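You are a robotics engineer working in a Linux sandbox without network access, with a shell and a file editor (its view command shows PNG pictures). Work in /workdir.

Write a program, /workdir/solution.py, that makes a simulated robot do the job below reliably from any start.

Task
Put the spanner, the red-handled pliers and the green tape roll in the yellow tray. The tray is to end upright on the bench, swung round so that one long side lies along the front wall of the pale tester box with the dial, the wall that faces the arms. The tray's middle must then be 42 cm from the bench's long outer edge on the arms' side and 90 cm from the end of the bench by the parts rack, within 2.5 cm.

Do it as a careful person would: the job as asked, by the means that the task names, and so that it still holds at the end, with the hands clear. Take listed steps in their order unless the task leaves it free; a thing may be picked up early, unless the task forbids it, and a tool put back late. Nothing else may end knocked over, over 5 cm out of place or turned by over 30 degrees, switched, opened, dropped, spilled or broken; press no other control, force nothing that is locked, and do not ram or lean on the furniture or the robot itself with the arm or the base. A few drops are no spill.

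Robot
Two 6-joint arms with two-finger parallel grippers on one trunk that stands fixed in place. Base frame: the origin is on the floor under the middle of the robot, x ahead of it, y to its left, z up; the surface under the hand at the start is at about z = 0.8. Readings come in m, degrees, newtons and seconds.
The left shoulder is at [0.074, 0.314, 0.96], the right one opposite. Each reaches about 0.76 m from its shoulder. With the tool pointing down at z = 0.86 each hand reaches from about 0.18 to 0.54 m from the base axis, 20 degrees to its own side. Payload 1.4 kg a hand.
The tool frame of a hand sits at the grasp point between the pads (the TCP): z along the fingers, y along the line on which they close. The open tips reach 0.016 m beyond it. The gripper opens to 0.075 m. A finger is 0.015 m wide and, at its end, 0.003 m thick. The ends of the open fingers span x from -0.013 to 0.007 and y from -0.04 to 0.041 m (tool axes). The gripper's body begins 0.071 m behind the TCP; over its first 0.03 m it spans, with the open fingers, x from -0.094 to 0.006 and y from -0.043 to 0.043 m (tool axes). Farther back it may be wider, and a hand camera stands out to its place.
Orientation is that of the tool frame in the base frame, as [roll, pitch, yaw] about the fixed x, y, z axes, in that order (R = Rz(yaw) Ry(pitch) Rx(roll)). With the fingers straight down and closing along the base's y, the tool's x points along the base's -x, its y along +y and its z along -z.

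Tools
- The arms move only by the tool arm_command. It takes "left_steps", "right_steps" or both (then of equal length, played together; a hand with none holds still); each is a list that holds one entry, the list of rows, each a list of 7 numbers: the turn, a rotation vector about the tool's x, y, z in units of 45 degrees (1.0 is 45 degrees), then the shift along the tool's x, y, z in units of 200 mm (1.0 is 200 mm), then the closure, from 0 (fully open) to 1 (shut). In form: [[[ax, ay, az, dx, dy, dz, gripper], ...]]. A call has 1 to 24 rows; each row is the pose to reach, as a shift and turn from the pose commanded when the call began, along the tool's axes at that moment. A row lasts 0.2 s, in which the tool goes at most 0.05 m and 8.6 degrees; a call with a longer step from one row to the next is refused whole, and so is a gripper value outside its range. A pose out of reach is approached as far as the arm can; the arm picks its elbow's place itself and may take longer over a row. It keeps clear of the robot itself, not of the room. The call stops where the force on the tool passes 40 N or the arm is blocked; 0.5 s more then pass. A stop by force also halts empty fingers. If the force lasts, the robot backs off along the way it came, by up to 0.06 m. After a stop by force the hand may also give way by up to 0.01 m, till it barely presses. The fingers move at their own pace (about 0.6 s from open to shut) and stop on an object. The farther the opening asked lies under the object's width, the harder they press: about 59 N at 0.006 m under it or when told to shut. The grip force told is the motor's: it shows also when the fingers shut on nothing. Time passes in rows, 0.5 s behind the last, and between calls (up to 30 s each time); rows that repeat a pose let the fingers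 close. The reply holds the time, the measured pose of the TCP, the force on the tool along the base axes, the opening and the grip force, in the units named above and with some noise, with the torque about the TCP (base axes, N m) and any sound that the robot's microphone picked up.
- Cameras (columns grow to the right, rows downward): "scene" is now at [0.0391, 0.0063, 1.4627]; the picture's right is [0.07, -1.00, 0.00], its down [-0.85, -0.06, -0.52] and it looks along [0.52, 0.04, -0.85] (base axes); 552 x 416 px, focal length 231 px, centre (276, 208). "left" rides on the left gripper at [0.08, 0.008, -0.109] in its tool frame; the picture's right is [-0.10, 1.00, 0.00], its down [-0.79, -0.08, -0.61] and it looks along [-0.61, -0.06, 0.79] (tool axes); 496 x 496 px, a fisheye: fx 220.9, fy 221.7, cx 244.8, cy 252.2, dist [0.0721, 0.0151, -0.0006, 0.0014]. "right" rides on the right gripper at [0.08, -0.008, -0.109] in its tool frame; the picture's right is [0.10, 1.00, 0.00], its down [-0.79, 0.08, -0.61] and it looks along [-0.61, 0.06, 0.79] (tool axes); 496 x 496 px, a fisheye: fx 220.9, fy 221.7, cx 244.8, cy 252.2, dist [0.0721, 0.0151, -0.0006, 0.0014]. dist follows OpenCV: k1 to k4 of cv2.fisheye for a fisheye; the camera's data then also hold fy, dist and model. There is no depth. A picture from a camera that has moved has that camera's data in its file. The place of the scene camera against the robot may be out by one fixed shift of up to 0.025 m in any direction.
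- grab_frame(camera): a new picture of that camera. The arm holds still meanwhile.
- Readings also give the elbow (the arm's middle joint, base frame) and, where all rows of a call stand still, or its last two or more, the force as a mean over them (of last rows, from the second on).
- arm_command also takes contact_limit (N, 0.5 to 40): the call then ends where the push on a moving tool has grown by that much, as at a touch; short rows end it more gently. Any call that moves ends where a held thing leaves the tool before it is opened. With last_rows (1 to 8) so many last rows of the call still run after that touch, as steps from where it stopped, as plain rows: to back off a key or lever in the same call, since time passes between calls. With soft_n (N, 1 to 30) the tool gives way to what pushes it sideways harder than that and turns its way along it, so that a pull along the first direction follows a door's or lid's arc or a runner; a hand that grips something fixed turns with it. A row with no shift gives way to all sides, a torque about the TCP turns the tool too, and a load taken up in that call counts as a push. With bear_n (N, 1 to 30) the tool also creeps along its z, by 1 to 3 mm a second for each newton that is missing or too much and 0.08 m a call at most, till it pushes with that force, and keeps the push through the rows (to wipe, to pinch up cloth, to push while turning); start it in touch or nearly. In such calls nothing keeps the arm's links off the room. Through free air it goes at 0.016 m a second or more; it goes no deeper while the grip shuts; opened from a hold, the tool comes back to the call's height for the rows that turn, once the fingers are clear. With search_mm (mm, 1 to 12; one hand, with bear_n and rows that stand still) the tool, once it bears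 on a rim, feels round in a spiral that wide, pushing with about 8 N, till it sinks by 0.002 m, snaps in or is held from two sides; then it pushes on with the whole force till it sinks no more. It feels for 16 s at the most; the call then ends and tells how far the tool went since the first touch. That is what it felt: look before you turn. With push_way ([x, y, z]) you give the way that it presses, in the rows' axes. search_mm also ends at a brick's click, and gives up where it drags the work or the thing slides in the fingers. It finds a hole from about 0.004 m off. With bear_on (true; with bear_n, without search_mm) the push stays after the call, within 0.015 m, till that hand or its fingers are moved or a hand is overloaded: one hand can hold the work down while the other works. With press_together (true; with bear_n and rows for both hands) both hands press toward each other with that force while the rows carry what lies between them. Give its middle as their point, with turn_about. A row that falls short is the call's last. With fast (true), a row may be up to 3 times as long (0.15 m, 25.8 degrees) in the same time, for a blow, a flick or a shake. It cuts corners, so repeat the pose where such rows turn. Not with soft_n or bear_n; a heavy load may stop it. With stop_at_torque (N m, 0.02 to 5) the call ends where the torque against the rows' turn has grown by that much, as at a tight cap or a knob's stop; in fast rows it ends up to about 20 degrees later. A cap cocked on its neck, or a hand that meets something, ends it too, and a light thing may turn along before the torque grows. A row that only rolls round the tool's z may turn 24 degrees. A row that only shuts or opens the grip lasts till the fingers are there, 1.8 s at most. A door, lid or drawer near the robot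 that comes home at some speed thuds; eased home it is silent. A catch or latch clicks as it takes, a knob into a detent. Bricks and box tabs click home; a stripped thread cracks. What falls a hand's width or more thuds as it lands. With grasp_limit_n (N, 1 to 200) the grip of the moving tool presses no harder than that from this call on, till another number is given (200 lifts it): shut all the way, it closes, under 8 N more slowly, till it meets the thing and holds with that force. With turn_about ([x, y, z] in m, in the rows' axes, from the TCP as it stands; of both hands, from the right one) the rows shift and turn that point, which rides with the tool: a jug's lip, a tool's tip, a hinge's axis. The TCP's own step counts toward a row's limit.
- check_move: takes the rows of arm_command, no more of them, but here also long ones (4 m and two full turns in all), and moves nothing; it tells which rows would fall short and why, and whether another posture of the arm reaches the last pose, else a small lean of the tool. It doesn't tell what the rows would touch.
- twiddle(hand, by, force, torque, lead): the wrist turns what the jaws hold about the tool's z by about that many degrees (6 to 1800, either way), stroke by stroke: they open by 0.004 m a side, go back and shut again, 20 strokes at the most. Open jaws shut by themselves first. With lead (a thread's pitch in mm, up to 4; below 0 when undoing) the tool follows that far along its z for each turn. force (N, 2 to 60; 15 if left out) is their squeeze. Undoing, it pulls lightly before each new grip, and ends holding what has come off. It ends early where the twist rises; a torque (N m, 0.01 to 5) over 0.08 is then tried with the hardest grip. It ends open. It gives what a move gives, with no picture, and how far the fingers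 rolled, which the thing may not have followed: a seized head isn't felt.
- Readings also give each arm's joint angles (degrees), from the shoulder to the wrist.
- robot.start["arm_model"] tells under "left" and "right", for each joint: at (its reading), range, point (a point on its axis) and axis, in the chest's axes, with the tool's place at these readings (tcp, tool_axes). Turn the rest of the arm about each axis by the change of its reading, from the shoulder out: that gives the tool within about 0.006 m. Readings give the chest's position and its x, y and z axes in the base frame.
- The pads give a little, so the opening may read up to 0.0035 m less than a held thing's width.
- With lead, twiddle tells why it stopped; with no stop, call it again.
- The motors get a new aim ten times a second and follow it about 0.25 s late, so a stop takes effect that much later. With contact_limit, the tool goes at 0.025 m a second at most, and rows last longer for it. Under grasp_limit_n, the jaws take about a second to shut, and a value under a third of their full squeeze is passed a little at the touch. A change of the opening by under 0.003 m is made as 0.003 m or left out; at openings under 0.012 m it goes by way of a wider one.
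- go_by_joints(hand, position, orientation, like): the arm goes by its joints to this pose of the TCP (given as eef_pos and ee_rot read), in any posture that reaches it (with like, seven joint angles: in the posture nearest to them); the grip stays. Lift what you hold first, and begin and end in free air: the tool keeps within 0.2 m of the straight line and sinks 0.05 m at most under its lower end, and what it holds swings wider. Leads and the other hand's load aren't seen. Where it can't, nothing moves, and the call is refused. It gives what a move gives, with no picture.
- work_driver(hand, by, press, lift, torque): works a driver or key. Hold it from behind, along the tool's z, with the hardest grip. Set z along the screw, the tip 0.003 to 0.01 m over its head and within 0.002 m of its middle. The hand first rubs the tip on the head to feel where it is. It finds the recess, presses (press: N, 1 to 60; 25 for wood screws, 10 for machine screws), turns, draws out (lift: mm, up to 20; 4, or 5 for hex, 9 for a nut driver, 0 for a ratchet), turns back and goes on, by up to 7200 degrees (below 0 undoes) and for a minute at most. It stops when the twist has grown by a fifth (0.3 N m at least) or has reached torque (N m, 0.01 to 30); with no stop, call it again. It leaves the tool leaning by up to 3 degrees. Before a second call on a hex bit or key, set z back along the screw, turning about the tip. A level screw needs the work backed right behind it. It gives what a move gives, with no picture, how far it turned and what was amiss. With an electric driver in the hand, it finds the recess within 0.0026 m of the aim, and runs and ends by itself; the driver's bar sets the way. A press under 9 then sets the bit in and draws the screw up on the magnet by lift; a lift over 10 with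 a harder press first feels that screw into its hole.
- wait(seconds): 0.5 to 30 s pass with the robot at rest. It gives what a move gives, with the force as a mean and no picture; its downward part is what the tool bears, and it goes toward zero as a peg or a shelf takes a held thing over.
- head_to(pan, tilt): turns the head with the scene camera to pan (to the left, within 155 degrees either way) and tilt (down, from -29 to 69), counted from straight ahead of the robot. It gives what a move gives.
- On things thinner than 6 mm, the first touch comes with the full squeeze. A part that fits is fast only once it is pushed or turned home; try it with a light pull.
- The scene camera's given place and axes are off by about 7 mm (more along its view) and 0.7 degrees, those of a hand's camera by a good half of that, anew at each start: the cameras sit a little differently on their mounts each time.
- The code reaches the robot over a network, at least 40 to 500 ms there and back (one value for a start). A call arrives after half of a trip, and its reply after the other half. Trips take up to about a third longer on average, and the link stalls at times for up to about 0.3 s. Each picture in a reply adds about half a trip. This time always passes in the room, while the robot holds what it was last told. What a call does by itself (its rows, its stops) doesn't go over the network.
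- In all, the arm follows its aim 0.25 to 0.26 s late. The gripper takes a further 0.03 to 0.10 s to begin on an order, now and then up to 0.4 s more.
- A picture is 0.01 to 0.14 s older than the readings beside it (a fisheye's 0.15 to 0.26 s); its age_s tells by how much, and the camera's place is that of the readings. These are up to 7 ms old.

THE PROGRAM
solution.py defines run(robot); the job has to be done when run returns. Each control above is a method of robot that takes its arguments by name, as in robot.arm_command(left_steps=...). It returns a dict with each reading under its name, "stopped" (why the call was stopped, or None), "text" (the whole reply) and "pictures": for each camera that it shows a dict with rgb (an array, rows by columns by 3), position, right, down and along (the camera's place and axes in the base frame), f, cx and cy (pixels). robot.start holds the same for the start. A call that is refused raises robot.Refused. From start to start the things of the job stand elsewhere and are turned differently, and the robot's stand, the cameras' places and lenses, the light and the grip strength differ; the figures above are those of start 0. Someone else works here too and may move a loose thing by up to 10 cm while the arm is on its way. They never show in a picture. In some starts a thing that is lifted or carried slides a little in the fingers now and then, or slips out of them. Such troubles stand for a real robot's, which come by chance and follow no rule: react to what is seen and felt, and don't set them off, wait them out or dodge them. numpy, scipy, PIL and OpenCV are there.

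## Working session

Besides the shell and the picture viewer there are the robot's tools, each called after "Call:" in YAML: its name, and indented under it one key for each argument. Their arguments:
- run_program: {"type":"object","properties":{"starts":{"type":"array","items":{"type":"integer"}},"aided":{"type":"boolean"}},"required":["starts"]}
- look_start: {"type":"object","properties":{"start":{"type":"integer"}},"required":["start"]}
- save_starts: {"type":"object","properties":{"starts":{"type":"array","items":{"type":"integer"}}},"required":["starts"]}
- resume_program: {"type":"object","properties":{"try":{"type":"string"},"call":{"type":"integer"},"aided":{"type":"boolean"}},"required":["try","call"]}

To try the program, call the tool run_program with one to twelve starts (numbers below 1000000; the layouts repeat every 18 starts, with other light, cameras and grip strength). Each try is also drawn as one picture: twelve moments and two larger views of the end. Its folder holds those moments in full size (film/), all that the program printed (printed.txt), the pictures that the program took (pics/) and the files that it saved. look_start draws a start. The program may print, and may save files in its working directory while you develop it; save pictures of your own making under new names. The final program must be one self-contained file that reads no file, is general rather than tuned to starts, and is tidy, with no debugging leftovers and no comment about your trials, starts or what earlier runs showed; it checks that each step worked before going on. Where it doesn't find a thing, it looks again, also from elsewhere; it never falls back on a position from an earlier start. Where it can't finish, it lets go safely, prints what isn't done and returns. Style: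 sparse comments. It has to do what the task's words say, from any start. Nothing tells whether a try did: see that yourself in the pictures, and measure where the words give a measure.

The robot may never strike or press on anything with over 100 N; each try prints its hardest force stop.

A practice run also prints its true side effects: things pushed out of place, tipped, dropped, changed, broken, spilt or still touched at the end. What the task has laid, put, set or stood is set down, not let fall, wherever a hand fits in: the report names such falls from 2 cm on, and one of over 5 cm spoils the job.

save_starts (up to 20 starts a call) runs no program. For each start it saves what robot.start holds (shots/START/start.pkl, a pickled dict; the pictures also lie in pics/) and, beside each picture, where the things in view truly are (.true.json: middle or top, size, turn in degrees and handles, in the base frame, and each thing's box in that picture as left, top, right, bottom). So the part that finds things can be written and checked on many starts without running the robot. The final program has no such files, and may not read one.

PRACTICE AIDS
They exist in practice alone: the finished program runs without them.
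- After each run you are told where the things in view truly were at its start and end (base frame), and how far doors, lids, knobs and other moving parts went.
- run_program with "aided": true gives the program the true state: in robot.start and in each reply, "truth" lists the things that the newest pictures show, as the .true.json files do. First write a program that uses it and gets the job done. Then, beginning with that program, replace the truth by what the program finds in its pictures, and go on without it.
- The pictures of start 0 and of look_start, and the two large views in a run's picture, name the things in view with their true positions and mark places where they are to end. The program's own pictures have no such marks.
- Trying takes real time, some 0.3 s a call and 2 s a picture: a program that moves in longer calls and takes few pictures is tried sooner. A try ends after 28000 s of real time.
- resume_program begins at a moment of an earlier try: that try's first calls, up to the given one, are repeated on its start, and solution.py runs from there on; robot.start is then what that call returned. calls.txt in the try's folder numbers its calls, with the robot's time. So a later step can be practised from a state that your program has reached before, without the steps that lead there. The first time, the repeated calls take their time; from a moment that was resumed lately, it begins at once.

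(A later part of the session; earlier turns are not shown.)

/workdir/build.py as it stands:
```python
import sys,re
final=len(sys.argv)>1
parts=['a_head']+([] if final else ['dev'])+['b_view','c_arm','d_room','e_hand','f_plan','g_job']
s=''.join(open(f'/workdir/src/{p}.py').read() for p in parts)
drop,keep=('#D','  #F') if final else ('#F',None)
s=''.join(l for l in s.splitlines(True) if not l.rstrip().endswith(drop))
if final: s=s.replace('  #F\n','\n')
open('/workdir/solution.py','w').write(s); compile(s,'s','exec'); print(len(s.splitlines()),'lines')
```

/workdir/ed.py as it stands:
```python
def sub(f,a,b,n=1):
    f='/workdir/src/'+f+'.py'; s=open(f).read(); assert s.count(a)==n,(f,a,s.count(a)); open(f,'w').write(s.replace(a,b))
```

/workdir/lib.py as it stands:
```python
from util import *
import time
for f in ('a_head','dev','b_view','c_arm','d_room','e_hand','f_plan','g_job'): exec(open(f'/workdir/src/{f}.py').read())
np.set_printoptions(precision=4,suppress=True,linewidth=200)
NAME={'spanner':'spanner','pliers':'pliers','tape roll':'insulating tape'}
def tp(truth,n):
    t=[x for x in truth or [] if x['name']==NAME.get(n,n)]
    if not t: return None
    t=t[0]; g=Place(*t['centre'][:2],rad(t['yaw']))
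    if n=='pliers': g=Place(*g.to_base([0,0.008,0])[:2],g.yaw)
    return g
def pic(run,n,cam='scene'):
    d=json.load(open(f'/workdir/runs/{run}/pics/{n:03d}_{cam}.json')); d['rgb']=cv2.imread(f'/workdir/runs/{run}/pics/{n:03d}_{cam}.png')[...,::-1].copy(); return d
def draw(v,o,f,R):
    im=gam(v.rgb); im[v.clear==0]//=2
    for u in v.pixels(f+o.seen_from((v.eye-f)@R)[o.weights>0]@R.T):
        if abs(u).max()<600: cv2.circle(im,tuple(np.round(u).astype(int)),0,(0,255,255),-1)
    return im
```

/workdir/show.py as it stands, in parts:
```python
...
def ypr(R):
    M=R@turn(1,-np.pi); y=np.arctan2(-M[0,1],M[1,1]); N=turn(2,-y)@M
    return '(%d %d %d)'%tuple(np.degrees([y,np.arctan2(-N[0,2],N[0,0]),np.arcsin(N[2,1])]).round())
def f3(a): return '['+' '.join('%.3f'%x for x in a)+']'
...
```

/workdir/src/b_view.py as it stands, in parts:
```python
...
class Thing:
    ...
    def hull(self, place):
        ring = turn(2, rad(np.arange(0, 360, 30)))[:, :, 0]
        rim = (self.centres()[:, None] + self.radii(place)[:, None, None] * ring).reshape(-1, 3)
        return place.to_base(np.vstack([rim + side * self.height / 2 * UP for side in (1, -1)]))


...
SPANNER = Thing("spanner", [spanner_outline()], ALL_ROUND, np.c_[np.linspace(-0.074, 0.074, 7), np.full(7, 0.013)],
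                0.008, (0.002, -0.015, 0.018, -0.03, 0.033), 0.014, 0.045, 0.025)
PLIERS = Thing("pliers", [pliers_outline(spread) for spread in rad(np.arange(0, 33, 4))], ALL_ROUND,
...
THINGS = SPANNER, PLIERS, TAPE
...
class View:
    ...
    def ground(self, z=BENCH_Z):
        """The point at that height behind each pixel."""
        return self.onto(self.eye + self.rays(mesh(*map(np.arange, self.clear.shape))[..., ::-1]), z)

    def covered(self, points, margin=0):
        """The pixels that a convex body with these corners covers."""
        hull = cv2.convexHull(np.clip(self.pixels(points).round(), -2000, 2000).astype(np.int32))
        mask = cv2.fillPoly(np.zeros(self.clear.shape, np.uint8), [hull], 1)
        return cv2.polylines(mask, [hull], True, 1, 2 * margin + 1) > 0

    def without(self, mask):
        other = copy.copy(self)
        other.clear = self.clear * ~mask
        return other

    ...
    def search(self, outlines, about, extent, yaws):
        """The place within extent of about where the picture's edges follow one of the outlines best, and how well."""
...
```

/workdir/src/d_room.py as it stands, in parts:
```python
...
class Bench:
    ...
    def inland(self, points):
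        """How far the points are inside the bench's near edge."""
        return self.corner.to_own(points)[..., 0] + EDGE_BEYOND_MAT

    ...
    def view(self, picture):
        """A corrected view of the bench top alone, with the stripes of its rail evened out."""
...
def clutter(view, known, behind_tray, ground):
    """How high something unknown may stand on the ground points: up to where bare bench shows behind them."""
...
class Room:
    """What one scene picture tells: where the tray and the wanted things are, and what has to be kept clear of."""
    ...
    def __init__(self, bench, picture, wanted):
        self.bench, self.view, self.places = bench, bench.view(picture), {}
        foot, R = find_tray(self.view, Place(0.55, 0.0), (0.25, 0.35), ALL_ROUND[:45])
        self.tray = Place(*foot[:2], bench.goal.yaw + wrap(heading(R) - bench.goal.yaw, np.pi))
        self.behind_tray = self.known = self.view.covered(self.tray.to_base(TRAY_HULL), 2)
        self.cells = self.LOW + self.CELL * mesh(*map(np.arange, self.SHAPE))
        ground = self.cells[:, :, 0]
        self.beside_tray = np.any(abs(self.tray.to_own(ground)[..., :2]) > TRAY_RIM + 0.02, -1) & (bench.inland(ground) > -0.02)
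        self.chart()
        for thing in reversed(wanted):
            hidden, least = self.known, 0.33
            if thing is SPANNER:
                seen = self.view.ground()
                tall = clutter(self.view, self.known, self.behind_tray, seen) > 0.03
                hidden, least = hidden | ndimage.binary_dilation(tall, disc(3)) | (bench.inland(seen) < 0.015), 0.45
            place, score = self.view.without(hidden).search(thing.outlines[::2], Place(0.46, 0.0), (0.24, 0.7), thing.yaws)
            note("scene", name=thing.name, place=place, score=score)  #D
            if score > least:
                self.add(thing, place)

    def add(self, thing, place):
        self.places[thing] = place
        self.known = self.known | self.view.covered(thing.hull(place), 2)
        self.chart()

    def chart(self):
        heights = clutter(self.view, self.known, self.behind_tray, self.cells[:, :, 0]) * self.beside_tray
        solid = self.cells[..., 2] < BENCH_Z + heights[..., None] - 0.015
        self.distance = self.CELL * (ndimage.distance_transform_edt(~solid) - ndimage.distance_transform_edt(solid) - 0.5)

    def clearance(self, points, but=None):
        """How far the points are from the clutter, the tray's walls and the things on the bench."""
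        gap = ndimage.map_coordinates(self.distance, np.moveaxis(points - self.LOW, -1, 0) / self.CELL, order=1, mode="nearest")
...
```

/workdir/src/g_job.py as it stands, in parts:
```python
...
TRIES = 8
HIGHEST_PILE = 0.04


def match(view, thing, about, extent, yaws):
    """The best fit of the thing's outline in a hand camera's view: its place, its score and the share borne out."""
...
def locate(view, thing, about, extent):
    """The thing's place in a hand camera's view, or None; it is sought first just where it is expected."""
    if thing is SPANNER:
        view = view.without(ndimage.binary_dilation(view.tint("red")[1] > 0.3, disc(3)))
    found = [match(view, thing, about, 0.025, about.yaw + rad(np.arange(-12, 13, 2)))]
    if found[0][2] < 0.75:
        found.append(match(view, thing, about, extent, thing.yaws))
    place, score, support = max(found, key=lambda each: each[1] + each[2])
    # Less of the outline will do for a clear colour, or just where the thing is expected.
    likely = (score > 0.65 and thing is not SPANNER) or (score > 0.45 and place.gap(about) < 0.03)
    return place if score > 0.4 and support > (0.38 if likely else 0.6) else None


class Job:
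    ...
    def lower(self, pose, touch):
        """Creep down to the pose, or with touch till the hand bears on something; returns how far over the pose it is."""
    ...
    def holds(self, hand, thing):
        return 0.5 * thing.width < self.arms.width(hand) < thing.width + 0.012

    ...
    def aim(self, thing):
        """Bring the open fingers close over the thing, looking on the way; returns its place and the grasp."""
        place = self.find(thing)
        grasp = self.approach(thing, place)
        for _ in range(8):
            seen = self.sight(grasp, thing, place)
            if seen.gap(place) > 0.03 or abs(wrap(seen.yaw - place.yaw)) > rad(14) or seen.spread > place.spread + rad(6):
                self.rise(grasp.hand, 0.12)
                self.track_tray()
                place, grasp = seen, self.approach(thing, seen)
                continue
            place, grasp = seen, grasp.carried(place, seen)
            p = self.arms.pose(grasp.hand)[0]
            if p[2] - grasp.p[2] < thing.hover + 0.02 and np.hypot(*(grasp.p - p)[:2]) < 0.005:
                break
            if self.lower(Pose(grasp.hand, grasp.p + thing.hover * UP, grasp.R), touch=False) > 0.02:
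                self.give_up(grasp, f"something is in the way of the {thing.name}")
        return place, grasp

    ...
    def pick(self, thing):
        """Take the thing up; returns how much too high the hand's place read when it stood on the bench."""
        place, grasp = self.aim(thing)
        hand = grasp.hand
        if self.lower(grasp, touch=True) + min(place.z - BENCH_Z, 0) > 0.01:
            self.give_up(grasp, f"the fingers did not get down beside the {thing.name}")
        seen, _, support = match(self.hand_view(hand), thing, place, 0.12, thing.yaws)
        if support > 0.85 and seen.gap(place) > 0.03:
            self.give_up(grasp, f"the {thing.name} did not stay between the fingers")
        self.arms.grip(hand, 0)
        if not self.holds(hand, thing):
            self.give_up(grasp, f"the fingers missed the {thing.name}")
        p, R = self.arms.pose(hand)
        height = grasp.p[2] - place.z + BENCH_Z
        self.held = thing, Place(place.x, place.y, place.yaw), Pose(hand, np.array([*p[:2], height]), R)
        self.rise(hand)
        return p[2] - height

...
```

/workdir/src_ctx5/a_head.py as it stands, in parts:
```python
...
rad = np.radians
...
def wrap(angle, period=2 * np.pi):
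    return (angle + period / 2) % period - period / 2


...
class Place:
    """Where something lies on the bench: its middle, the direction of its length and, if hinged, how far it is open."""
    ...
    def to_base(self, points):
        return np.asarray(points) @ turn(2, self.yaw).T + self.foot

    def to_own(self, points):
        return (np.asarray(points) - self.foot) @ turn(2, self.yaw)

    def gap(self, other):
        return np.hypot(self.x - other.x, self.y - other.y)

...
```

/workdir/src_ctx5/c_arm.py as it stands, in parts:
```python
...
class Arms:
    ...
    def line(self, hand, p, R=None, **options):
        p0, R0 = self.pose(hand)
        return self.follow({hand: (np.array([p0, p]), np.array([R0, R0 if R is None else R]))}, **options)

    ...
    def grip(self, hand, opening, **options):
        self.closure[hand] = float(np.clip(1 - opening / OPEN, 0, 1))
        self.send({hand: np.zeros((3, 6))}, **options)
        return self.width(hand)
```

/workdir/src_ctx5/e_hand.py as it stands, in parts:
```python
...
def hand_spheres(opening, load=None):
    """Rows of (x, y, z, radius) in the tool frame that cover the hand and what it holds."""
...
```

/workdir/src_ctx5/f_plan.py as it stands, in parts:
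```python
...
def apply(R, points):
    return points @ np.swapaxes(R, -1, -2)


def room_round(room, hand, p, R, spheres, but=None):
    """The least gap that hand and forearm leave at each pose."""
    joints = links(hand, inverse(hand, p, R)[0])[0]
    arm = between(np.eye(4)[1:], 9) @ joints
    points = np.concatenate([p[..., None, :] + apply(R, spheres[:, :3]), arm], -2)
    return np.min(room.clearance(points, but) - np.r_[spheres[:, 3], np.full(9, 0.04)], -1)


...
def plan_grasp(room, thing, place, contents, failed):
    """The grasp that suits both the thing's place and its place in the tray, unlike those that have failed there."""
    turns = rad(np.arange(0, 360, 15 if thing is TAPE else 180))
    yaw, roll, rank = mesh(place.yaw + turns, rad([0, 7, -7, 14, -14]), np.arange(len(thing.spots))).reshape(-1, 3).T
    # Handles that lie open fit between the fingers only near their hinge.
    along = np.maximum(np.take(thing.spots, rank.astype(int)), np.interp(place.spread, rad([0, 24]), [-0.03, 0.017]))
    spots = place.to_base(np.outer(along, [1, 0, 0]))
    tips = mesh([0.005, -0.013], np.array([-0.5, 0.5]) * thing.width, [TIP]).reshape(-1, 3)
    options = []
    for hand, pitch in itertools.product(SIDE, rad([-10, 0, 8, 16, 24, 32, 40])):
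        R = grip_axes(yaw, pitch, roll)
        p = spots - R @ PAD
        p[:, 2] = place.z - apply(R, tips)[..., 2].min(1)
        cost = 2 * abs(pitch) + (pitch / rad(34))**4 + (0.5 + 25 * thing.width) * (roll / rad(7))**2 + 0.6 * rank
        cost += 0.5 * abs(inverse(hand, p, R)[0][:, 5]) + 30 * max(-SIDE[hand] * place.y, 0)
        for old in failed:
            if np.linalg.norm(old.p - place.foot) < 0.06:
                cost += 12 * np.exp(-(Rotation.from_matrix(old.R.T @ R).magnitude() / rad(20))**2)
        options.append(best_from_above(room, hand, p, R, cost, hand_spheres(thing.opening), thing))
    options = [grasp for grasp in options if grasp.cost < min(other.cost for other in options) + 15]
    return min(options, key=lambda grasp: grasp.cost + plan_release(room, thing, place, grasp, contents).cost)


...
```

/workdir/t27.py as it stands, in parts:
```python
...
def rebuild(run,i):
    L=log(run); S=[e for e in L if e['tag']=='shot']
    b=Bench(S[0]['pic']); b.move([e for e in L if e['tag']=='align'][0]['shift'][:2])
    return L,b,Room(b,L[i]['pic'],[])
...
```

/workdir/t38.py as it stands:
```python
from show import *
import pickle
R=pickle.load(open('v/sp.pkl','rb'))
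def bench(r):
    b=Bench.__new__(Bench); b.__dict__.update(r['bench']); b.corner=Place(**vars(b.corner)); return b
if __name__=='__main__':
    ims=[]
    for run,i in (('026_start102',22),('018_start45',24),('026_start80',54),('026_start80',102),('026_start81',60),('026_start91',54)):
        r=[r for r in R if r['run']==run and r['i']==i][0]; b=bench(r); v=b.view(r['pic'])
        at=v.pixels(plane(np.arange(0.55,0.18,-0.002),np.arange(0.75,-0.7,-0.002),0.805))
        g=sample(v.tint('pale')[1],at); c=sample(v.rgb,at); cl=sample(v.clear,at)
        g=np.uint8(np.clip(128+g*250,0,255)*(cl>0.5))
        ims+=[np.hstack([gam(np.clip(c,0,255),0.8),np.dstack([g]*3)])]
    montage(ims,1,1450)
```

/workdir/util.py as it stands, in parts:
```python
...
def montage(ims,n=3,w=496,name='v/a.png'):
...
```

```bash
cd /workdir && python3 show.py 028_start111 19 135 | cut -c1-190
```

```text
19 align shift=[0.005 0.010 0.003] raw=[0.009 0.009 0.004]
20 shot#4 scene
21 tray [0.520 0.016 0.800] 115 s0.97 q1.00
22 scene tape roll [0.362 -0.290] 0 s0.87
23 scene pliers [0.374 0.248] -12 s0.91
24 scene spanner [0.516 0.352] -100 s0.70
25 GRASP left [0.515 0.348 0.816] (80 0 0) c0.6
26 shift now_cost=0.0 best_cost=0.2 then=0.2 best=[0.496 0.008 -1.052 0.800 0.000]
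27 86s l n3 [0.118 0.451 1.074] (70 24 0) w0.0449 F[0, 0, 2]   
28 90s l n19 [0.512 0.348 0.929] (80 1 -1) w0.0449 F[-10, -1, -4]   
29 shot#5 left
30 sight#5 spanner [0.517 0.355 0.801] -99 s0.88 q0.91 e0.03
31 96s l n14 [0.517 0.348 0.889] (81 0 0) w0.0449 F[0, 0, 2] B  
32 99s l n13 [0.517 0.349 0.850] (81 0 0) w0.0449 F[0, -1, 2] B  
33 100s l n3 [0.516 0.350 0.841] (81 0 0) w0.0449 F[0, 0, 1]   
34 shot#6 left
35 sight#6 spanner [0.499 0.341 0.796] -109 s0.17 q0.00 e0.03
36 sight#6 spanner [0.394 0.415 0.801] 90 s0.34 q0.32 e0.14
37 trouble text=the hand camera does not show the spanner
38 105s l n8 [0.515 0.350 0.926] (80 0 -1) w0.0449 F[9, 2, 1]   
39 106s l n2 [0.517 0.350 0.942] (80 1 -2) w0.0449 F[12, 3, 3]   
40 111s l n19 [0.111 0.454 1.078] (70 24 -1) w0.0449 F[3, 1, 3]   
41 shot#7 scene
42 tray [0.520 0.016 0.800] 115 s0.97 q1.00
43 scene tape roll [0.362 -0.290] 0 s0.87
44 scene pliers [0.374 0.248] -12 s0.91
45 scene spanner [0.400 -0.044] 88 s0.35
46 141s l n24 [0.306 0.146 1.096] (-32 24 -1) w0.0449 F[-4, 3, -5]   
47 144s l n10 [0.487 0.035 1.005] (-32 26 -1) w0.0449 F[-3, 2, -2]   
48 shot#8 left
49 tray [0.524 0.013 0.803] -65 s0.84 q0.85
50 contents seen=1.0 area=[0.000 0.000 0.000]
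51 148s l n12 [0.368 0.271 0.997] (-5 0 0) w0.0449 F[6, -1, 2]   
52 shot#9 left
53 sight#9 spanner [0.368 0.257 0.811] -14 s0.23 q0.20 e0.03
54 sight#9 spanner [0.582 0.451 0.791] 80 s0.68 q0.75 e0.26
55 GRASP left [0.575 0.424 0.817] (-100 0 14) c14.6
56 shift now_cost=0.0 best_cost=0.2 then=0.2 best=[0.496 0.008 -1.052 0.800 0.000]
57 156s l n3 [0.368 0.271 0.997] (-5 0 0) w0.0449 F[4, -1, 1]   
58 161s l n22 [0.571 0.426 0.932] (-100 0 15) w0.0449 F[-10, -2, -3]   
59 shot#10 left
60 sight#10 spanner [0.570 0.435 0.793] 81 s0.66 q0.72 e0.03
61 sight#10 spanner [0.571 0.437 0.793] -99 s0.79 q0.85 e0.14
62 shot#11 scene
63 tray [0.520 0.016 0.800] -65 s0.97 q1.00
64 GRASP left [0.567 0.430 0.811] (81 24 -14) c7.9
65 shift now_cost=0.0 best_cost=0.2 then=0.2 best=[0.496 0.008 -1.052 0.800 0.000]
66 169s l n3 [0.572 0.426 0.933] (-100 0 15) w0.0449 F[-6, -1, -2]   
67 175s l n24 [0.470 0.413 0.946] (18 18 7) w0.0449 F[3, 0, -1]   
68 179s l n16 [0.569 0.428 0.922] (80 24 -14) w0.0449 F[-11, -2, -3]   
69 shot#12 left
70 sight#12 spanner [0.570 0.442 0.807] -99 s0.85 q0.83 e0.03
71 184s l n14 [0.568 0.435 0.883] (81 24 -14) w0.0449 F[-1, -1, 1] B  
72 186s l n8 [0.567 0.434 0.859] (81 24 -14) w0.0449 F[1, 0, 2] B  
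73 188s l n3 [0.567 0.434 0.849] (81 24 -14) w0.0449 F[0, 0, 2]   
74 shot#13 left
75 sight#13 spanner [0.571 0.441 0.804] -98 s0.74 q0.71 e0.03
76 sight#13 spanner [0.575 0.460 0.795] 80 s0.76 q0.77 e0.14
77 193s l n6 [0.564 0.435 0.902] (81 23 -12) w0.0449 F[-7, -2, -3]   
78 194s l n3 [0.567 0.435 0.926] (81 24 -13) w0.0449 F[-3, -1, -2]   
79 shot#14 scene
80 tray [0.520 0.016 0.800] -65 s0.97 q1.00
81 GRASP left [0.569 0.441 0.813] (80 16 -14) c9.9
82 shift now_cost=0.0 best_cost=0.2 then=0.2 best=[0.496 0.008 -1.052 0.800 0.000]
83 199s l n3 [0.567 0.435 0.927] (81 24 -13) w0.0449 F[-2, -2, -2]   
84 200s l n3 [0.571 0.441 0.932] (81 16 -15) w0.0449 F[2, 0, 1]   
85 shot#15 left
86 sight#15 spanner [0.570 0.440 0.803] 80 s0.67 q0.73 e0.03
87 sight#15 spanner [0.571 0.444 0.802] -99 s0.80 q0.86 e0.14
88 shot#16 scene
89 tray [0.520 0.016 0.800] -65 s0.97 q1.00
90 GRASP left [0.567 0.436 0.820] (81 24 -14) c7.9
91 shift now_cost=0.0 best_cost=0.2 then=0.2 best=[0.496 0.008 -1.052 0.800 0.000]
92 208s l n3 [0.571 0.441 0.931] (81 16 -15) w0.0449 F[-3, -2, 0]   
93 209s l n3 [0.566 0.438 0.919] (80 23 -13) w0.0449 F[6, 1, 1]   
94 shot#17 left
95 sight#17 spanner [0.571 0.441 0.806] -100 s0.87 q0.82 e0.03
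96 214s l n14 [0.569 0.435 0.882] (81 24 -14) w0.0449 F[3, 1, 1] B  
97 217s l n8 [0.571 0.435 0.868] (80 25 -15) w0.0449 F[0, 0, 1] B  
98 218s l n5 [0.567 0.435 0.847] (80 24 -14) w0.0449 F[0, 1, 2]   
99 shot#18 left
100 sight#18 spanner [0.570 0.438 0.804] -98 s0.75 q0.66 e0.03
101 sight#18 spanner [0.575 0.461 0.795] 80 s0.79 q0.76 e0.14
102 224s l n6 [0.566 0.434 0.902] (80 24 -12) w0.0449 F[8, 1, -1]   
103 225s l n3 [0.567 0.434 0.922] (80 24 -12) w0.0449 F[0, 0, -2]   
104 shot#19 scene
105 tray [0.520 0.016 0.800] -65 s0.97 q1.00
106 GRASP left [0.569 0.442 0.813] (80 16 -14) c9.7
107 shift now_cost=0.0 best_cost=0.2 then=0.2 best=[0.496 0.008 -1.052 0.800 0.000]
108 229s l n3 [0.567 0.434 0.922] (80 24 -13) w0.0449 F[0, 1, -2]   
109 230s l n3 [0.570 0.440 0.934] (80 17 -15) w0.0449 F[-8, -2, -2]   
110 shot#20 left
111 sight#20 spanner [0.570 0.441 0.804] 80 s0.67 q0.72 e0.03
112 sight#20 spanner [0.571 0.444 0.804] -99 s0.80 q0.86 e0.14
113 shot#21 scene
114 tray [0.520 0.016 0.800] -65 s0.97 q1.00
115 GRASP left [0.568 0.436 0.822] (81 24 -14) c8.1
116 shift now_cost=0.0 best_cost=0.2 then=0.2 best=[0.496 0.008 -1.052 0.800 0.000]
117 237s l n3 [0.570 0.440 0.934] (80 17 -15) w0.0449 F[-5, -2, -2]   
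118 238s l n3 [0.567 0.438 0.921] (80 23 -13) w0.0449 F[1, 2, 0]   
119 shot#22 left
120 sight#22 spanner [0.573 0.445 0.802] -100 s0.89 q0.80 e0.03
121 244s l n14 [0.570 0.438 0.884] (80 24 -14) w0.0449 F[3, 2, 1] B  
122 246s l n10 [0.571 0.438 0.863] (80 25 -15) w0.0449 F[0, -1, 2] B  
123 248s l n4 [0.569 0.435 0.843] (80 24 -14) w0.0449 F[-2, -1, 0]   
124 250s l n7 [0.571 0.437 0.825] (80 24 -14) w0.0449 F[-5, -1, 3] B  
125 251s l n4 [0.571 0.437 0.825] (80 24 -14) w0.0449 F[0, -1, 5] B  
126 shot#23 left
127 sight#23 spanner [0.570 0.443 0.802] -100 s0.73 q0.68 e0.12
128 256s l n3 [0.573 0.438 0.824] (80 24 -15) w0.0000 F[-2, -1, 2]   
129 trouble text=the fingers missed the spanner
130 257s l n3 [0.573 0.438 0.824] (80 24 -15) w0.0300 F[-1, 0, 2]   
131 259s l n9 [0.571 0.437 0.920] (81 24 -13) w0.0300 F[4, 1, -1]   
132 260s l n3 [0.573 0.437 0.948] (80 24 -14) w0.0300 F[-13, -2, -4]   
133 265s l n20 [0.118 0.454 1.079] (70 23 0) w0.0300 F[0, 0, 0]   
134 shot#24 scene
```

View /workdir/runs/028_start111/film.png

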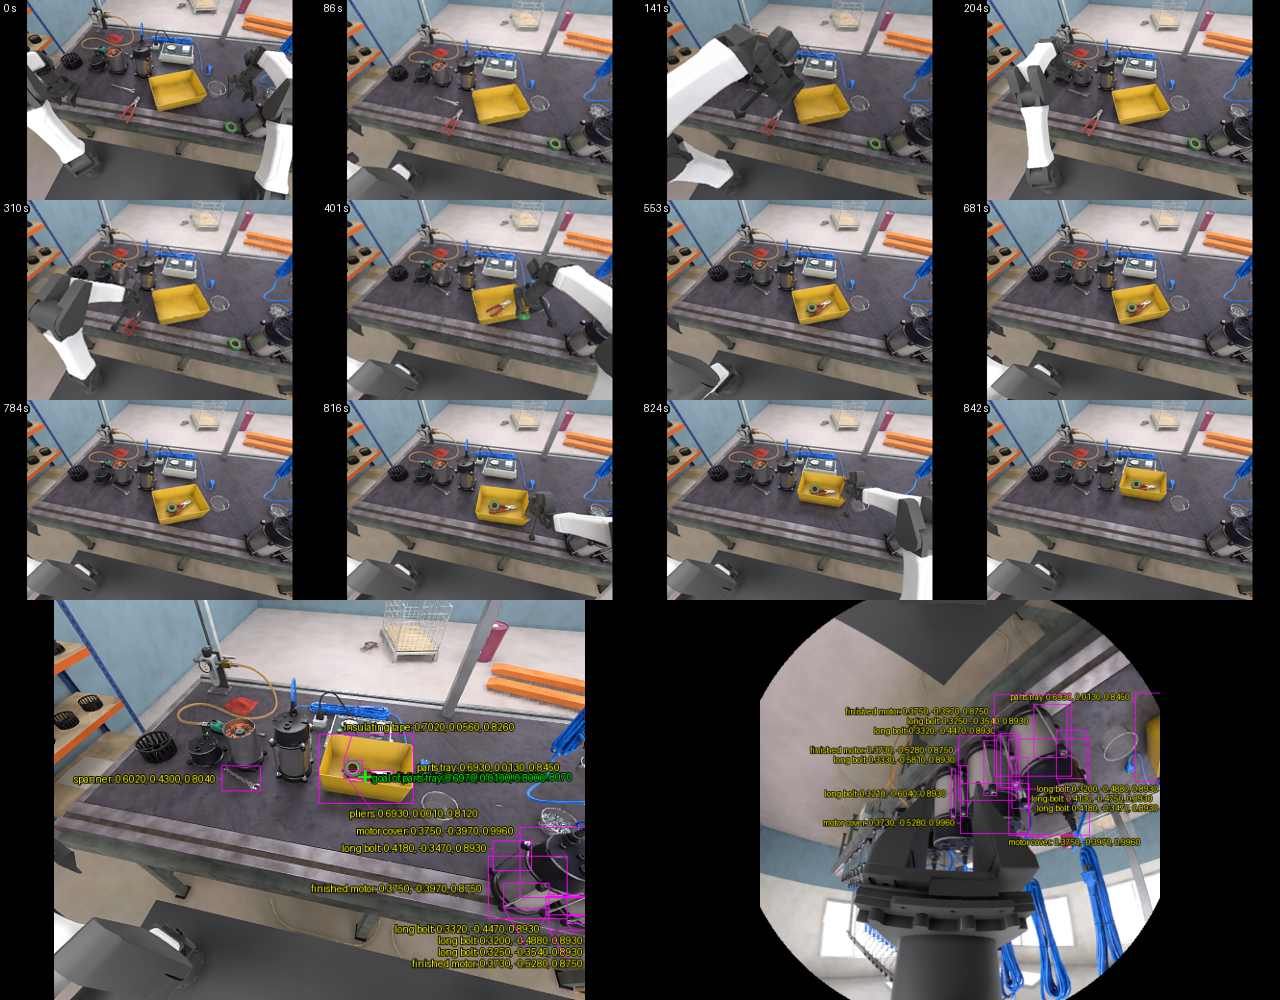

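```bash
cd /workdir && python3 show.py 028_start111 135 999 | grep -vE "shot#|^[0-9]+ tray|shift" | awk '/scene spanner/{c++} c>=3 && c<=5' | cut -c1-170 | head -70; python3 show.py 028_start111 135 999 q | grep -E "GRASP|scene spanner|trouble"
```

```text
380 scene spanner [0.400 -0.044] 88 s0.34
381 747s l n24 [0.328 0.140 1.095] (-31 24 0) w0.0445 F[-5, 3, -6]   
382 749s l n9 [0.488 0.038 1.004] (-32 25 0) w0.0445 F[-11, 7, -6]   
385 contents seen=1.0 area=[17.000 18.400 19.240]
386 754s l n12 [0.370 0.271 0.999] (-5 0 0) w0.0445 F[2, 0, 0]   
388 sight#66 spanner [0.445 0.283 0.796] 0 s0.13 q0.08 e0.03
389 sight#66 spanner [0.621 0.448 0.791] -115 s0.67 q0.73 e0.26
390 GRASP left [0.609 0.429 0.818] (65 16 -14) c65.3
392 761s l n3 [0.370 0.272 0.999] (-5 0 0) w0.0445 F[4, 0, 2]   
393 766s l n18 [0.604 0.429 0.938] (64 20 -18) w0.0445 F[-13, -4, -3]   
395 sight#67 spanner [0.607 0.438 0.807] -114 s0.82 q0.80 e0.03
396 771s l n14 [0.594 0.420 0.895] (67 16 -14) w0.0445 F[1, 1, 1] B  
397 774s l n12 [0.595 0.420 0.878] (67 16 -14) w0.0445 F[3, 2, 6] B  
398 776s l n6 [0.595 0.420 0.878] (66 16 -14) w0.0445 F[-6, -2, 4] B  
399 trouble text=something is in the way of the spanner
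400 777s l n5 [0.595 0.417 0.911] (66 17 -15) w0.0445 F[-6, -1, -4]   
401 778s l n3 [0.596 0.419 0.941] (65 18 -16) w0.0445 F[-2, 0, -3]   
402 784s l n21 [0.114 0.455 1.081] (70 24 -1) w0.0445 F[2, 0, 2]   
406 792s r n3 [0.162 -0.422 1.076] (-50 23 1) w0.0601 F[0, -1, 0]   
407 WALLGRIP right [0.549 -0.118 0.866] (25 50 9) c0.0
408 797s r n24 [0.443 -0.167 1.015] (21 39 6) w0.0601 F[-6, -2, -3]   
409 799s r n6 [0.547 -0.121 0.946] (24 50 9) w0.0601 F[-5, -2, 0]   
410 800s r n2 [0.554 -0.117 0.939] (25 51 9) w0.0601 F[0, 0, 2]   
413 804s r n14 [0.548 -0.118 0.895] (25 50 10) w0.0601 F[1, 0, 3] B  
414 806s r n7 [0.549 -0.117 0.874] (25 50 10) w0.0601 F[0, -1, 2] B  
415 807s r n3 [0.550 -0.118 0.865] (25 50 10) w0.0601 F[-2, 0, 2]   
416 809s r n3 [0.551 -0.118 0.865] (25 51 9) w0.0027 F[-3, -1, 1]   
419 810s r n5 [0.548 -0.119 0.866] (30 51 8) w0.0027 F[4, 4, 1]   
422 slide step=[0.516 0.008 -1.138 0.800 0.000] tray=[0.520 0.012 -1.138 0.800 0.000]
423 816s r n21 [0.489 -0.133 0.866] (6 51 6) w0.0027 F[5, 1, 0]   
426 slide step=[0.517 0.008 -1.565 0.800 0.000] tray=[0.517 -0.005 -1.521 0.800 0.000]
427 817s r n4 [0.482 -0.124 0.867] (2 52 5) w0.0027 F[6, 1, -1]   
430 slide step=[0.516 0.008 -1.575 0.800 0.000] tray=[0.521 -0.000 -1.595 0.800 0.000]
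431 821s r n12 [0.543 -0.115 0.867] (3 51 5) w0.0027 F[-6, -1, 1]   
434 slide step=[0.590 0.003 -1.587 0.800 0.000] tray=[0.579 0.013 -1.574 0.800 0.000]
435 824s r n12 [0.613 -0.117 0.867] (3 51 5) w0.0027 F[-12, -3, 1]   
438 slide step=[0.648 0.009 -1.575 0.800 0.000] tray=[0.648 0.011 -1.568 0.800 0.000]
439 827s r n7 [0.646 -0.119 0.867] (3 51 6) w0.0027 F[-12, -4, 0]   
442 slide step=[0.682 0.008 -1.573 0.800 0.000] tray=[0.682 0.009 -1.574 0.800 0.000]
443 828s r n4 [0.660 -0.121 0.867] (3 51 6) w0.0027 F[-9, -2, 2]   
446 slide step=[0.696 0.007 -1.575 0.800 0.000] tray=[0.697 0.007 -1.577 0.800 0.000]
447 831s r n3 [0.660 -0.121 0.868] (3 51 5) w0.0328 F[1, 0, 0]   right hand out of reach, approached as far as the arm can: row 1 (row 1: the arm can't take that pose fro
448 832s r n6 [0.656 -0.120 0.913] (3 50 4) w0.0328 F[2, 0, -3]   
449 834s r n3 [0.661 -0.119 0.946] (3 51 5) w0.0328 F[5, 2, -1]   
450 839s r n24 [0.191 -0.325 1.076] (-12 27 0) w0.0328 F[0, 1, 2]   
451 842s r n11 [0.162 -0.422 1.076] (-50 23 0) w0.0328 F[-1, 1, -4]   
138 scene spanner [0.400 -0.044] 88 s0.33
139 GRASP left [0.369 0.249 0.817] (-12 16 0) c0.6
182 GRASP right [0.362 -0.282 0.815] (-90 40 0) c4.3
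242 GRASP left [0.614 0.459 0.818] (66 16 -14) c28.8
253 trouble text=something is in the way of the spanner
270 GRASP left [0.634 0.475 0.817] (64 40 -14) c39.9
279 trouble text=something is in the way of the spanner
283 scene spanner [0.400 -0.044] 88 s0.34
293 GRASP left [0.628 0.464 0.818] (65 24 -14) c38.1
302 GRASP left [0.615 0.453 0.812] (66 16 -14) c35.7
311 trouble text=something is in the way of the spanner
327 GRASP left [0.611 0.431 0.817] (64 40 -14) c51.7
341 trouble text=something is in the way of the spanner
357 GRASP left [0.607 0.423 0.819] (-115 -10 14) c47.1
366 GRASP left [0.591 0.405 0.815] (-114 -10 7) c19.7
374 trouble text=something is in the way of the spanner
380 scene spanner [0.400 -0.044] 88 s0.34
390 GRASP left [0.609 0.429 0.818] (65 16 -14) c65.3
399 trouble text=something is in the way of the spanner
```

```bash
cd /workdir && cat > t47.py <<'EOF'
from show import *
import glob,os
from collections import defaultdict
S=defaultdict(list)
for d in sorted(glob.glob('runs/0[12]*')):
    run=os.path.basename(d)
    if run<'017' or not os.path.exists(d+'/log.pkl'): continue
    L=log(run); g=None; prev=None
    for i,e in enumerate(L):
        if e['tag']=='grasp': g=e
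        if e['tag']=='sight' and abs(e['extent']-0.12)<1e-6 and g and L[i+1]['tag']=='move':
            h=g['grasp']['hand']; w=L[i+1]['now'][h+'_width']; y,p,r=[int(x) for x in ypr(g['grasp']['R'])[1:-1].split()]
            S[g['name'],abs(r)].append((w,p,run,i))
for k in sorted(S):
    W=np.array([x[0] for x in S[k]]); print(k,len(W),'width',np.percentile(W,[0,10,50,90,100]).round(4),'pitches',sorted(Counter(x[1] for x in S[k]).items()),[x for x in S[k] if x[0]<0.008])
EOF
python3 t47.py
```

```text
('pliers', 0) 47 width [0.0474 0.0478 0.0483 0.0486 0.0495] pitches [(0, 3), (8, 2), (16, 34), (24, 7), (40, 1)] []
('pliers', 7) 7 width [0.0471 0.0472 0.0474 0.0476 0.0476] pitches [(16, 3), (32, 4)] []
('spanner', 0) 92 width [0.     0.0124 0.0125 0.013  0.013 ] pitches [(-10, 3), (0, 48), (8, 37), (24, 2), (32, 2)] [(0.0, 8, '025_start103', 54)]
('spanner', 7) 1 width [0.013 0.013 0.013 0.013 0.013] pitches [(24, 1)] []
('spanner', 14) 2 width [0.     0.0013 0.0062 0.0113 0.0125] pitches [(0, 1), (24, 1)] [(0.0, 24, '028_start111', 127)]
('tape roll', 0) 52 width [0.059  0.0593 0.0602 0.0614 0.0616] pitches [(-10, 7), (0, 19), (8, 1), (16, 15), (24, 1), (32, 2), (40, 7)] []
('tape roll', 7) 5 width [0.0616 0.0616 0.0623 0.0625 0.0625] pitches [(-10, 2), (8, 1), (24, 1), (40, 1)] []
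```

```bash
cd /workdir && cat > t48.py <<'EOF'
from t27 import *
L,b,room=rebuild('028_start111',376 if log('028_start111')[376]['tag']=='shot' else [i for i,e in enumerate(log('028_start111')[:381]) if e['tag']=='shot'][-1])
OBS=[((0.67,0.43),0.056,0.95),((0.67,0.25),0.062,1.045),((0.67,0.58),0.058,0.91)]
def md(P): return np.min([np.hypot(np.maximum(np.hypot(P[...,0]-c[0],P[...,1]-c[1])-r,0),np.maximum(P[...,2]-h,0)) for c,r,h in OBS],0)
class C: taken=KDTree([[1,1]])
if __name__=='__main__':
    pl=Place(0.602,0.43,rad(-113)); room.add(SPANNER,pl)
    H=(room.distance<0).sum(2)[::-1,::-1]; im=cv2.applyColorMap(np.uint8(np.clip(H*9,0,255)),cv2.COLORMAP_JET)[...,::-1]; im=cv2.resize(im,None,fx=10,fy=10,interpolation=cv2.INTER_NEAREST).copy()
    px=lambda p:(int((0.845-p[1])*1000),int((0.995-p[0])*1000))
    for c,r,h in OBS: cv2.circle(im,px(c),int(r*1000),(255,255,255),1)
    cv2.line(im,px(pl.to_base([-0.085,0,0])),px(pl.to_base([0.085,0,0])),(255,255,255),5)
    s=[e for e in L[386:396] if e['tag']=='shot']; sc=[e for e in L[:381] if e['tag']=='shot'][-1]
    montage([im[100:700,50:800],gam(np.asarray(sc['pic']['rgb']),0.7)[80:240,80:280],gam(np.asarray(s[0]['pic']['rgb']),0.7),gam(np.asarray(s[1]['pic']['rgb']),0.7)],2,700)
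    for spots in (SPANNER.spots,SPANNER.spots+(-0.047,0.047)):
        SPANNER.spots=spots
        for pl in (Place(0.571,0.441,rad(-99)),Place(0.602,0.43,rad(-113))):
            room.add(SPANNER,pl); g=plan_grasp(room,SPANNER,pl,C,[]); sp=hand_spheres(0.045); P=g.p+apply(g.R,sp[:,:3])
            print(f3(pl.to_own(g.p)),ypr(g.R),'c%.1f'%g.cost,'true gap %.3f'%np.min(md(P)-sp[:,3]),'map %.3f'%room_round(room,'left',g.p,g.R,sp,SPANNER))
EOF
python3 t48.py
```

```text
[0.005 -0.001 0.017] (81 8 -7) c2.4 true gap 0.006 map 0.023
[0.033 -0.000 0.018] (-113 -10 0) c17.7 true gap -0.011 map 0.010
[0.005 -0.001 0.017] (81 8 -7) c2.4 true gap 0.006 map 0.023
[0.055 -0.002 0.017] (67 40 -14) c13.7 true gap 0.012 map 0.016
```

View /workdir/v/a.png

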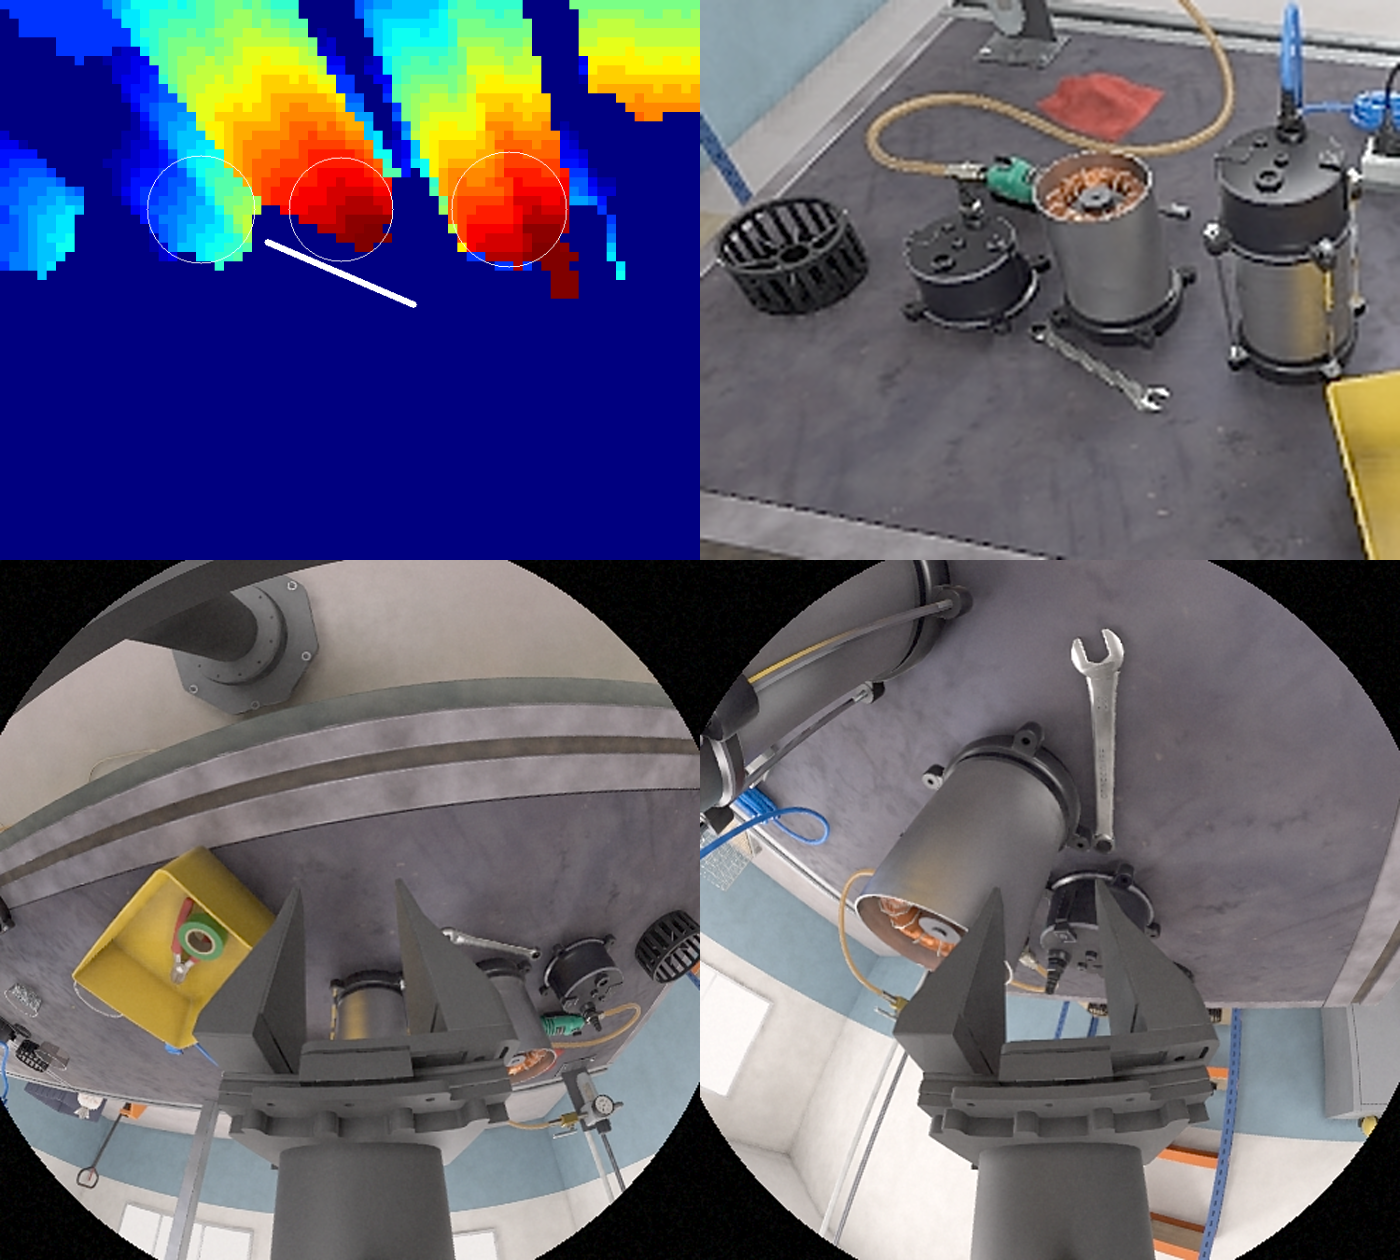

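```bash
cd /workdir && cat > t49.py <<'EOF'
from t38 import *
from multiprocessing import Pool
cv2.setNumThreads(1)
def one(r):
    b=bench(r); want=[t for t in THINGS if t.name in r['wanted'] and t is not SPANNER]
    room=Room(b,r['pic'],want); v=room.view; t=Place(**r['true'])
    u=v.without(room.known|(b.inland(v.ground())<0.015))
    p,s=u.search(SPANNER.outlines,t,(0.13,0.13),t.yaw+rad(np.r_[-20:21:4,160:201:4]))
    u2=u.without(u.covered(SPANNER.hull(p),2))
    p2,s2=u2.search(SPANNER.outlines,Place(0.46,0),(0.24,0.7),SPANNER.yaws[::2])
    return r['run'],r['i'],s,s2,p2.x,p2.y
if __name__=='__main__':
    seen=set(); sel=[]
    for r in R[::-1]:
        key=(r['run'],round(r['true']['x'],2),round(r['true']['y'],2))
        if key in seen or r['true']['x']<0.2: continue
        seen.add(key); sel.append(r)
    with Pool(2) as P: O=P.map(one,sel)
    A=np.array([o[2:] for o in O]); print(np.percentile(A[:,0],[0,5,25,50]),np.percentile(A[:,1],[50,75,95,100]),np.sort(A[:,0]-A[:,1])[:8])
    for o in sorted(O,key=lambda o:-o[3])[:12]: print(o[0],o[1],np.round(o[2:],3))
EOF
time OMP_NUM_THREADS=1 timeout 575 python3 t49.py
```

```text
real	9m35.019s
user	0m1.386s
sys	0m0.345s
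```

```bash
cd /workdir && pkill -f t49.py; sed -i 's/O=P.map(one,sel)/O=P.map(one,sel[::2])/' t49.py && time OMP_NUM_THREADS=1 timeout 575 python3 t49.py
```

```text
[0.5471 0.6015 0.659  0.7396] [0.4838 0.5239 0.5838 0.6785] [-0.0489  0.0456  0.0688  0.0939  0.1085  0.1183  0.1288  0.1307]
023_start73 24 [ 0.63   0.678  0.656 -0.678]
018_start130 24 [ 0.738  0.607  0.67  -0.554]
023_start77 24 [ 0.788  0.586  0.646 -0.676]
018_start94 24 [ 0.78   0.562  0.664 -0.554]
021_start56 24 [ 0.765  0.561  0.362 -0.488]
017_start30 24 [ 0.604  0.559  0.352 -0.496]
021_start59 24 [ 0.78   0.559  0.626 -0.656]
017_start83 24 [ 0.752  0.544  0.61  -0.59 ]
024_start79 24 [ 0.745  0.537  0.608 -0.604]
026_start102 100 [ 0.602  0.533  0.36  -0.508]
024_start81 263 [ 0.656  0.527  0.658 -0.674]
023_start68 24 [ 0.797  0.521  0.312 -0.65 ]
real	6m55.405s
user	12m36.842s
sys	0m2.760s
```

```bash
cd /workdir && cat > e2.py <<'EOF'
from ed import sub
sub('a_head','x','x',open('/workdir/src/a_head.py').read().count('x'))
sub('b_view','(0.002, -0.015, 0.018, -0.03, 0.033)','(0.002, -0.015, 0.018, -0.03, 0.033, -0.047, 0.047)')
sub('d_room','''        self.bench, self.view, self.places = bench, bench.view(picture), {}
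''','''        self.bench, self.view = bench, bench.view(picture)
        self.places, self.masks, self.pictured = {}, {}, set()
''')
sub('d_room','self.behind_tray = self.known = self.view','self.behind_tray = self.view')
sub('d_room','''                self.add(thing, place)

    def add(self, thing, place):
        self.places[thing] = place
        self.known = self.known | self.view.covered(thing.hull(place), 2)
        self.chart()
''','''                self.add(thing, place)
                self.pictured.add(thing)

    @property
    def known(self):
        return np.any([self.behind_tray, *self.masks.values()], 0)

    def add(self, thing, place):
        """Note a thing's place; what the picture shows of it does not count as clutter."""
        self.places[thing] = place
        if thing not in self.pictured:
            self.masks[thing] = self.view.covered(thing.hull(place), 2)
            self.chart()
''')
sub('f_plan','''    # Handles that lie open fit between the fingers only near their hinge.
    along = np.maximum(np.take(thing.spots, rank.astype(int)), np.interp(place.spread, rad([0, 24]), [-0.03, 0.017]))
''','''    along = np.take(thing.spots, rank.astype(int))
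    if place.spread:
        # Handles that lie open fit between the fingers only near their hinge.
        along = np.maximum(along, np.interp(place.spread, rad([0, 24]), [-0.03, 0.017]))
''')
sub('f_plan','(0.5 + 25 * thing.width) * (roll','1.7 * (roll')
sub('f_plan','''            if np.linalg.norm(old.p - place.foot) < 0.06:
                cost += 12 * np.exp(-(Rotation.from_matrix(old.R.T @ R).magnitude() / rad(20))**2)
''','''            unlike = (Rotation.from_matrix(old.R.T @ R).magnitude() / rad(20))**2 + np.sum((p - old.p)**2, 1) / 0.05**2
            cost += 12 * np.exp(-unlike)
''')
sub('g_job','''    found = [match(view, thing, about, 0.025, about.yaw + rad(np.arange(-12, 13, 2)))]
    if found[0][2] < 0.75:
        found.append(match(view, thing, about, extent, thing.yaws))
    place, score, support = max(found, key=lambda each: each[1] + each[2])
''','''    place, score, support = match(view, thing, about, 0.025, about.yaw + rad(np.arange(-12, 13, 2)))
    if support < 0.75:
        other = match(view, thing, about, extent, thing.yaws)
        if sum(other[1:]) > score + support + 0.15:
            place, score, support = other
''')
sub('g_job','''            if seen.gap(place) > 0.03 or abs(wrap(seen.yaw - place.yaw)) > rad(14) or seen.spread > place.spread + rad(6):
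''','''            if thing is SPANNER:
                place = replace(place, yaw=seen.yaw - wrap(seen.yaw - place.yaw, np.pi))
            moved = seen.gap(place) > (0.015 if grasp.cost > CROWDED else 0.03)
            if moved or abs(wrap(seen.yaw - place.yaw)) > rad(14) or seen.spread > place.spread + rad(6):
''')
sub('g_job','''HIGHEST_PILE = 0.04
''','''HIGHEST_PILE = 0.04
CROWDED = 10  # the cost of a grasp with little room round it
''')
sub('g_job','''        self.arms.grip(hand, 0)
        if not self.holds(hand, thing):
''','''        if thing is SPANNER and abs(grasp.R[2, 1]) > 0.05:
            # Tilted fingers rise as they shut, so they have to sink again to catch so flat a thing.
            self.arms.grip(hand, thing.width + 0.01)
            self.lower(grasp, touch=True)
        self.arms.grip(hand, 0)
        if not self.holds(hand, thing):
''')
EOF
python3 e2.py && python3 build.py && python3 t48.py && grep -nE "wait|grab" runs/028_start111/calls.txt | head -20; sed -n 14,30p runs/028_start111/calls.txt | cut -c1-120
```

```text
1288 lines
[0.045 -0.002 0.017] (-99 0 14) c17.2 true gap 0.031 map 0.012
[0.045 -0.000 0.016] (-113 0 0) c20.2 true gap -0.011 map 0.011
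[0.045 -0.002 0.017] (-99 0 14) c17.2 true gap 0.031 map 0.012
[0.045 -0.000 0.016] (-113 0 0) c20.2 true gap -0.011 map 0.011
4:4 10.3 s grab_frame
5:5 11.9 s grab_frame
8:8 48.2 s wait
9:9 48.4 s grab_frame
12:12 56.9 s grab_frame
13:13 57.4 s grab_frame
16:16 91.3 s wait
17:17 91.5 s grab_frame
21:21 101.1 s wait
22:22 101.2 s grab_frame
26:26 111.1 s grab_frame
29:29 144.8 s wait
30:30 144.9 s grab_frame
32:32 149.5 s wait
33:33 149.6 s grab_frame
36:36 162.5 s wait
37:37 162.6 s grab_frame
38:38 164.8 s grab_frame
42:42 179.7 s wait
43:43 179.8 s grab_frame
14 85.6 s arm_command
15 90.2 s arm_command
16 91.3 s wait
17 91.5 s grab_frame
18 95.6 s arm_command
19 98.8 s arm_command
20 100.0 s arm_command
21 101.1 s wait
22 101.2 s grab_frame
23 105.4 s arm_command
24 106.4 s arm_command
25 111.0 s arm_command
26 111.1 s grab_frame
27 141.1 s arm_command
28 143.7 s arm_command
29 144.8 s wait
30 144.9 s grab_frame
```

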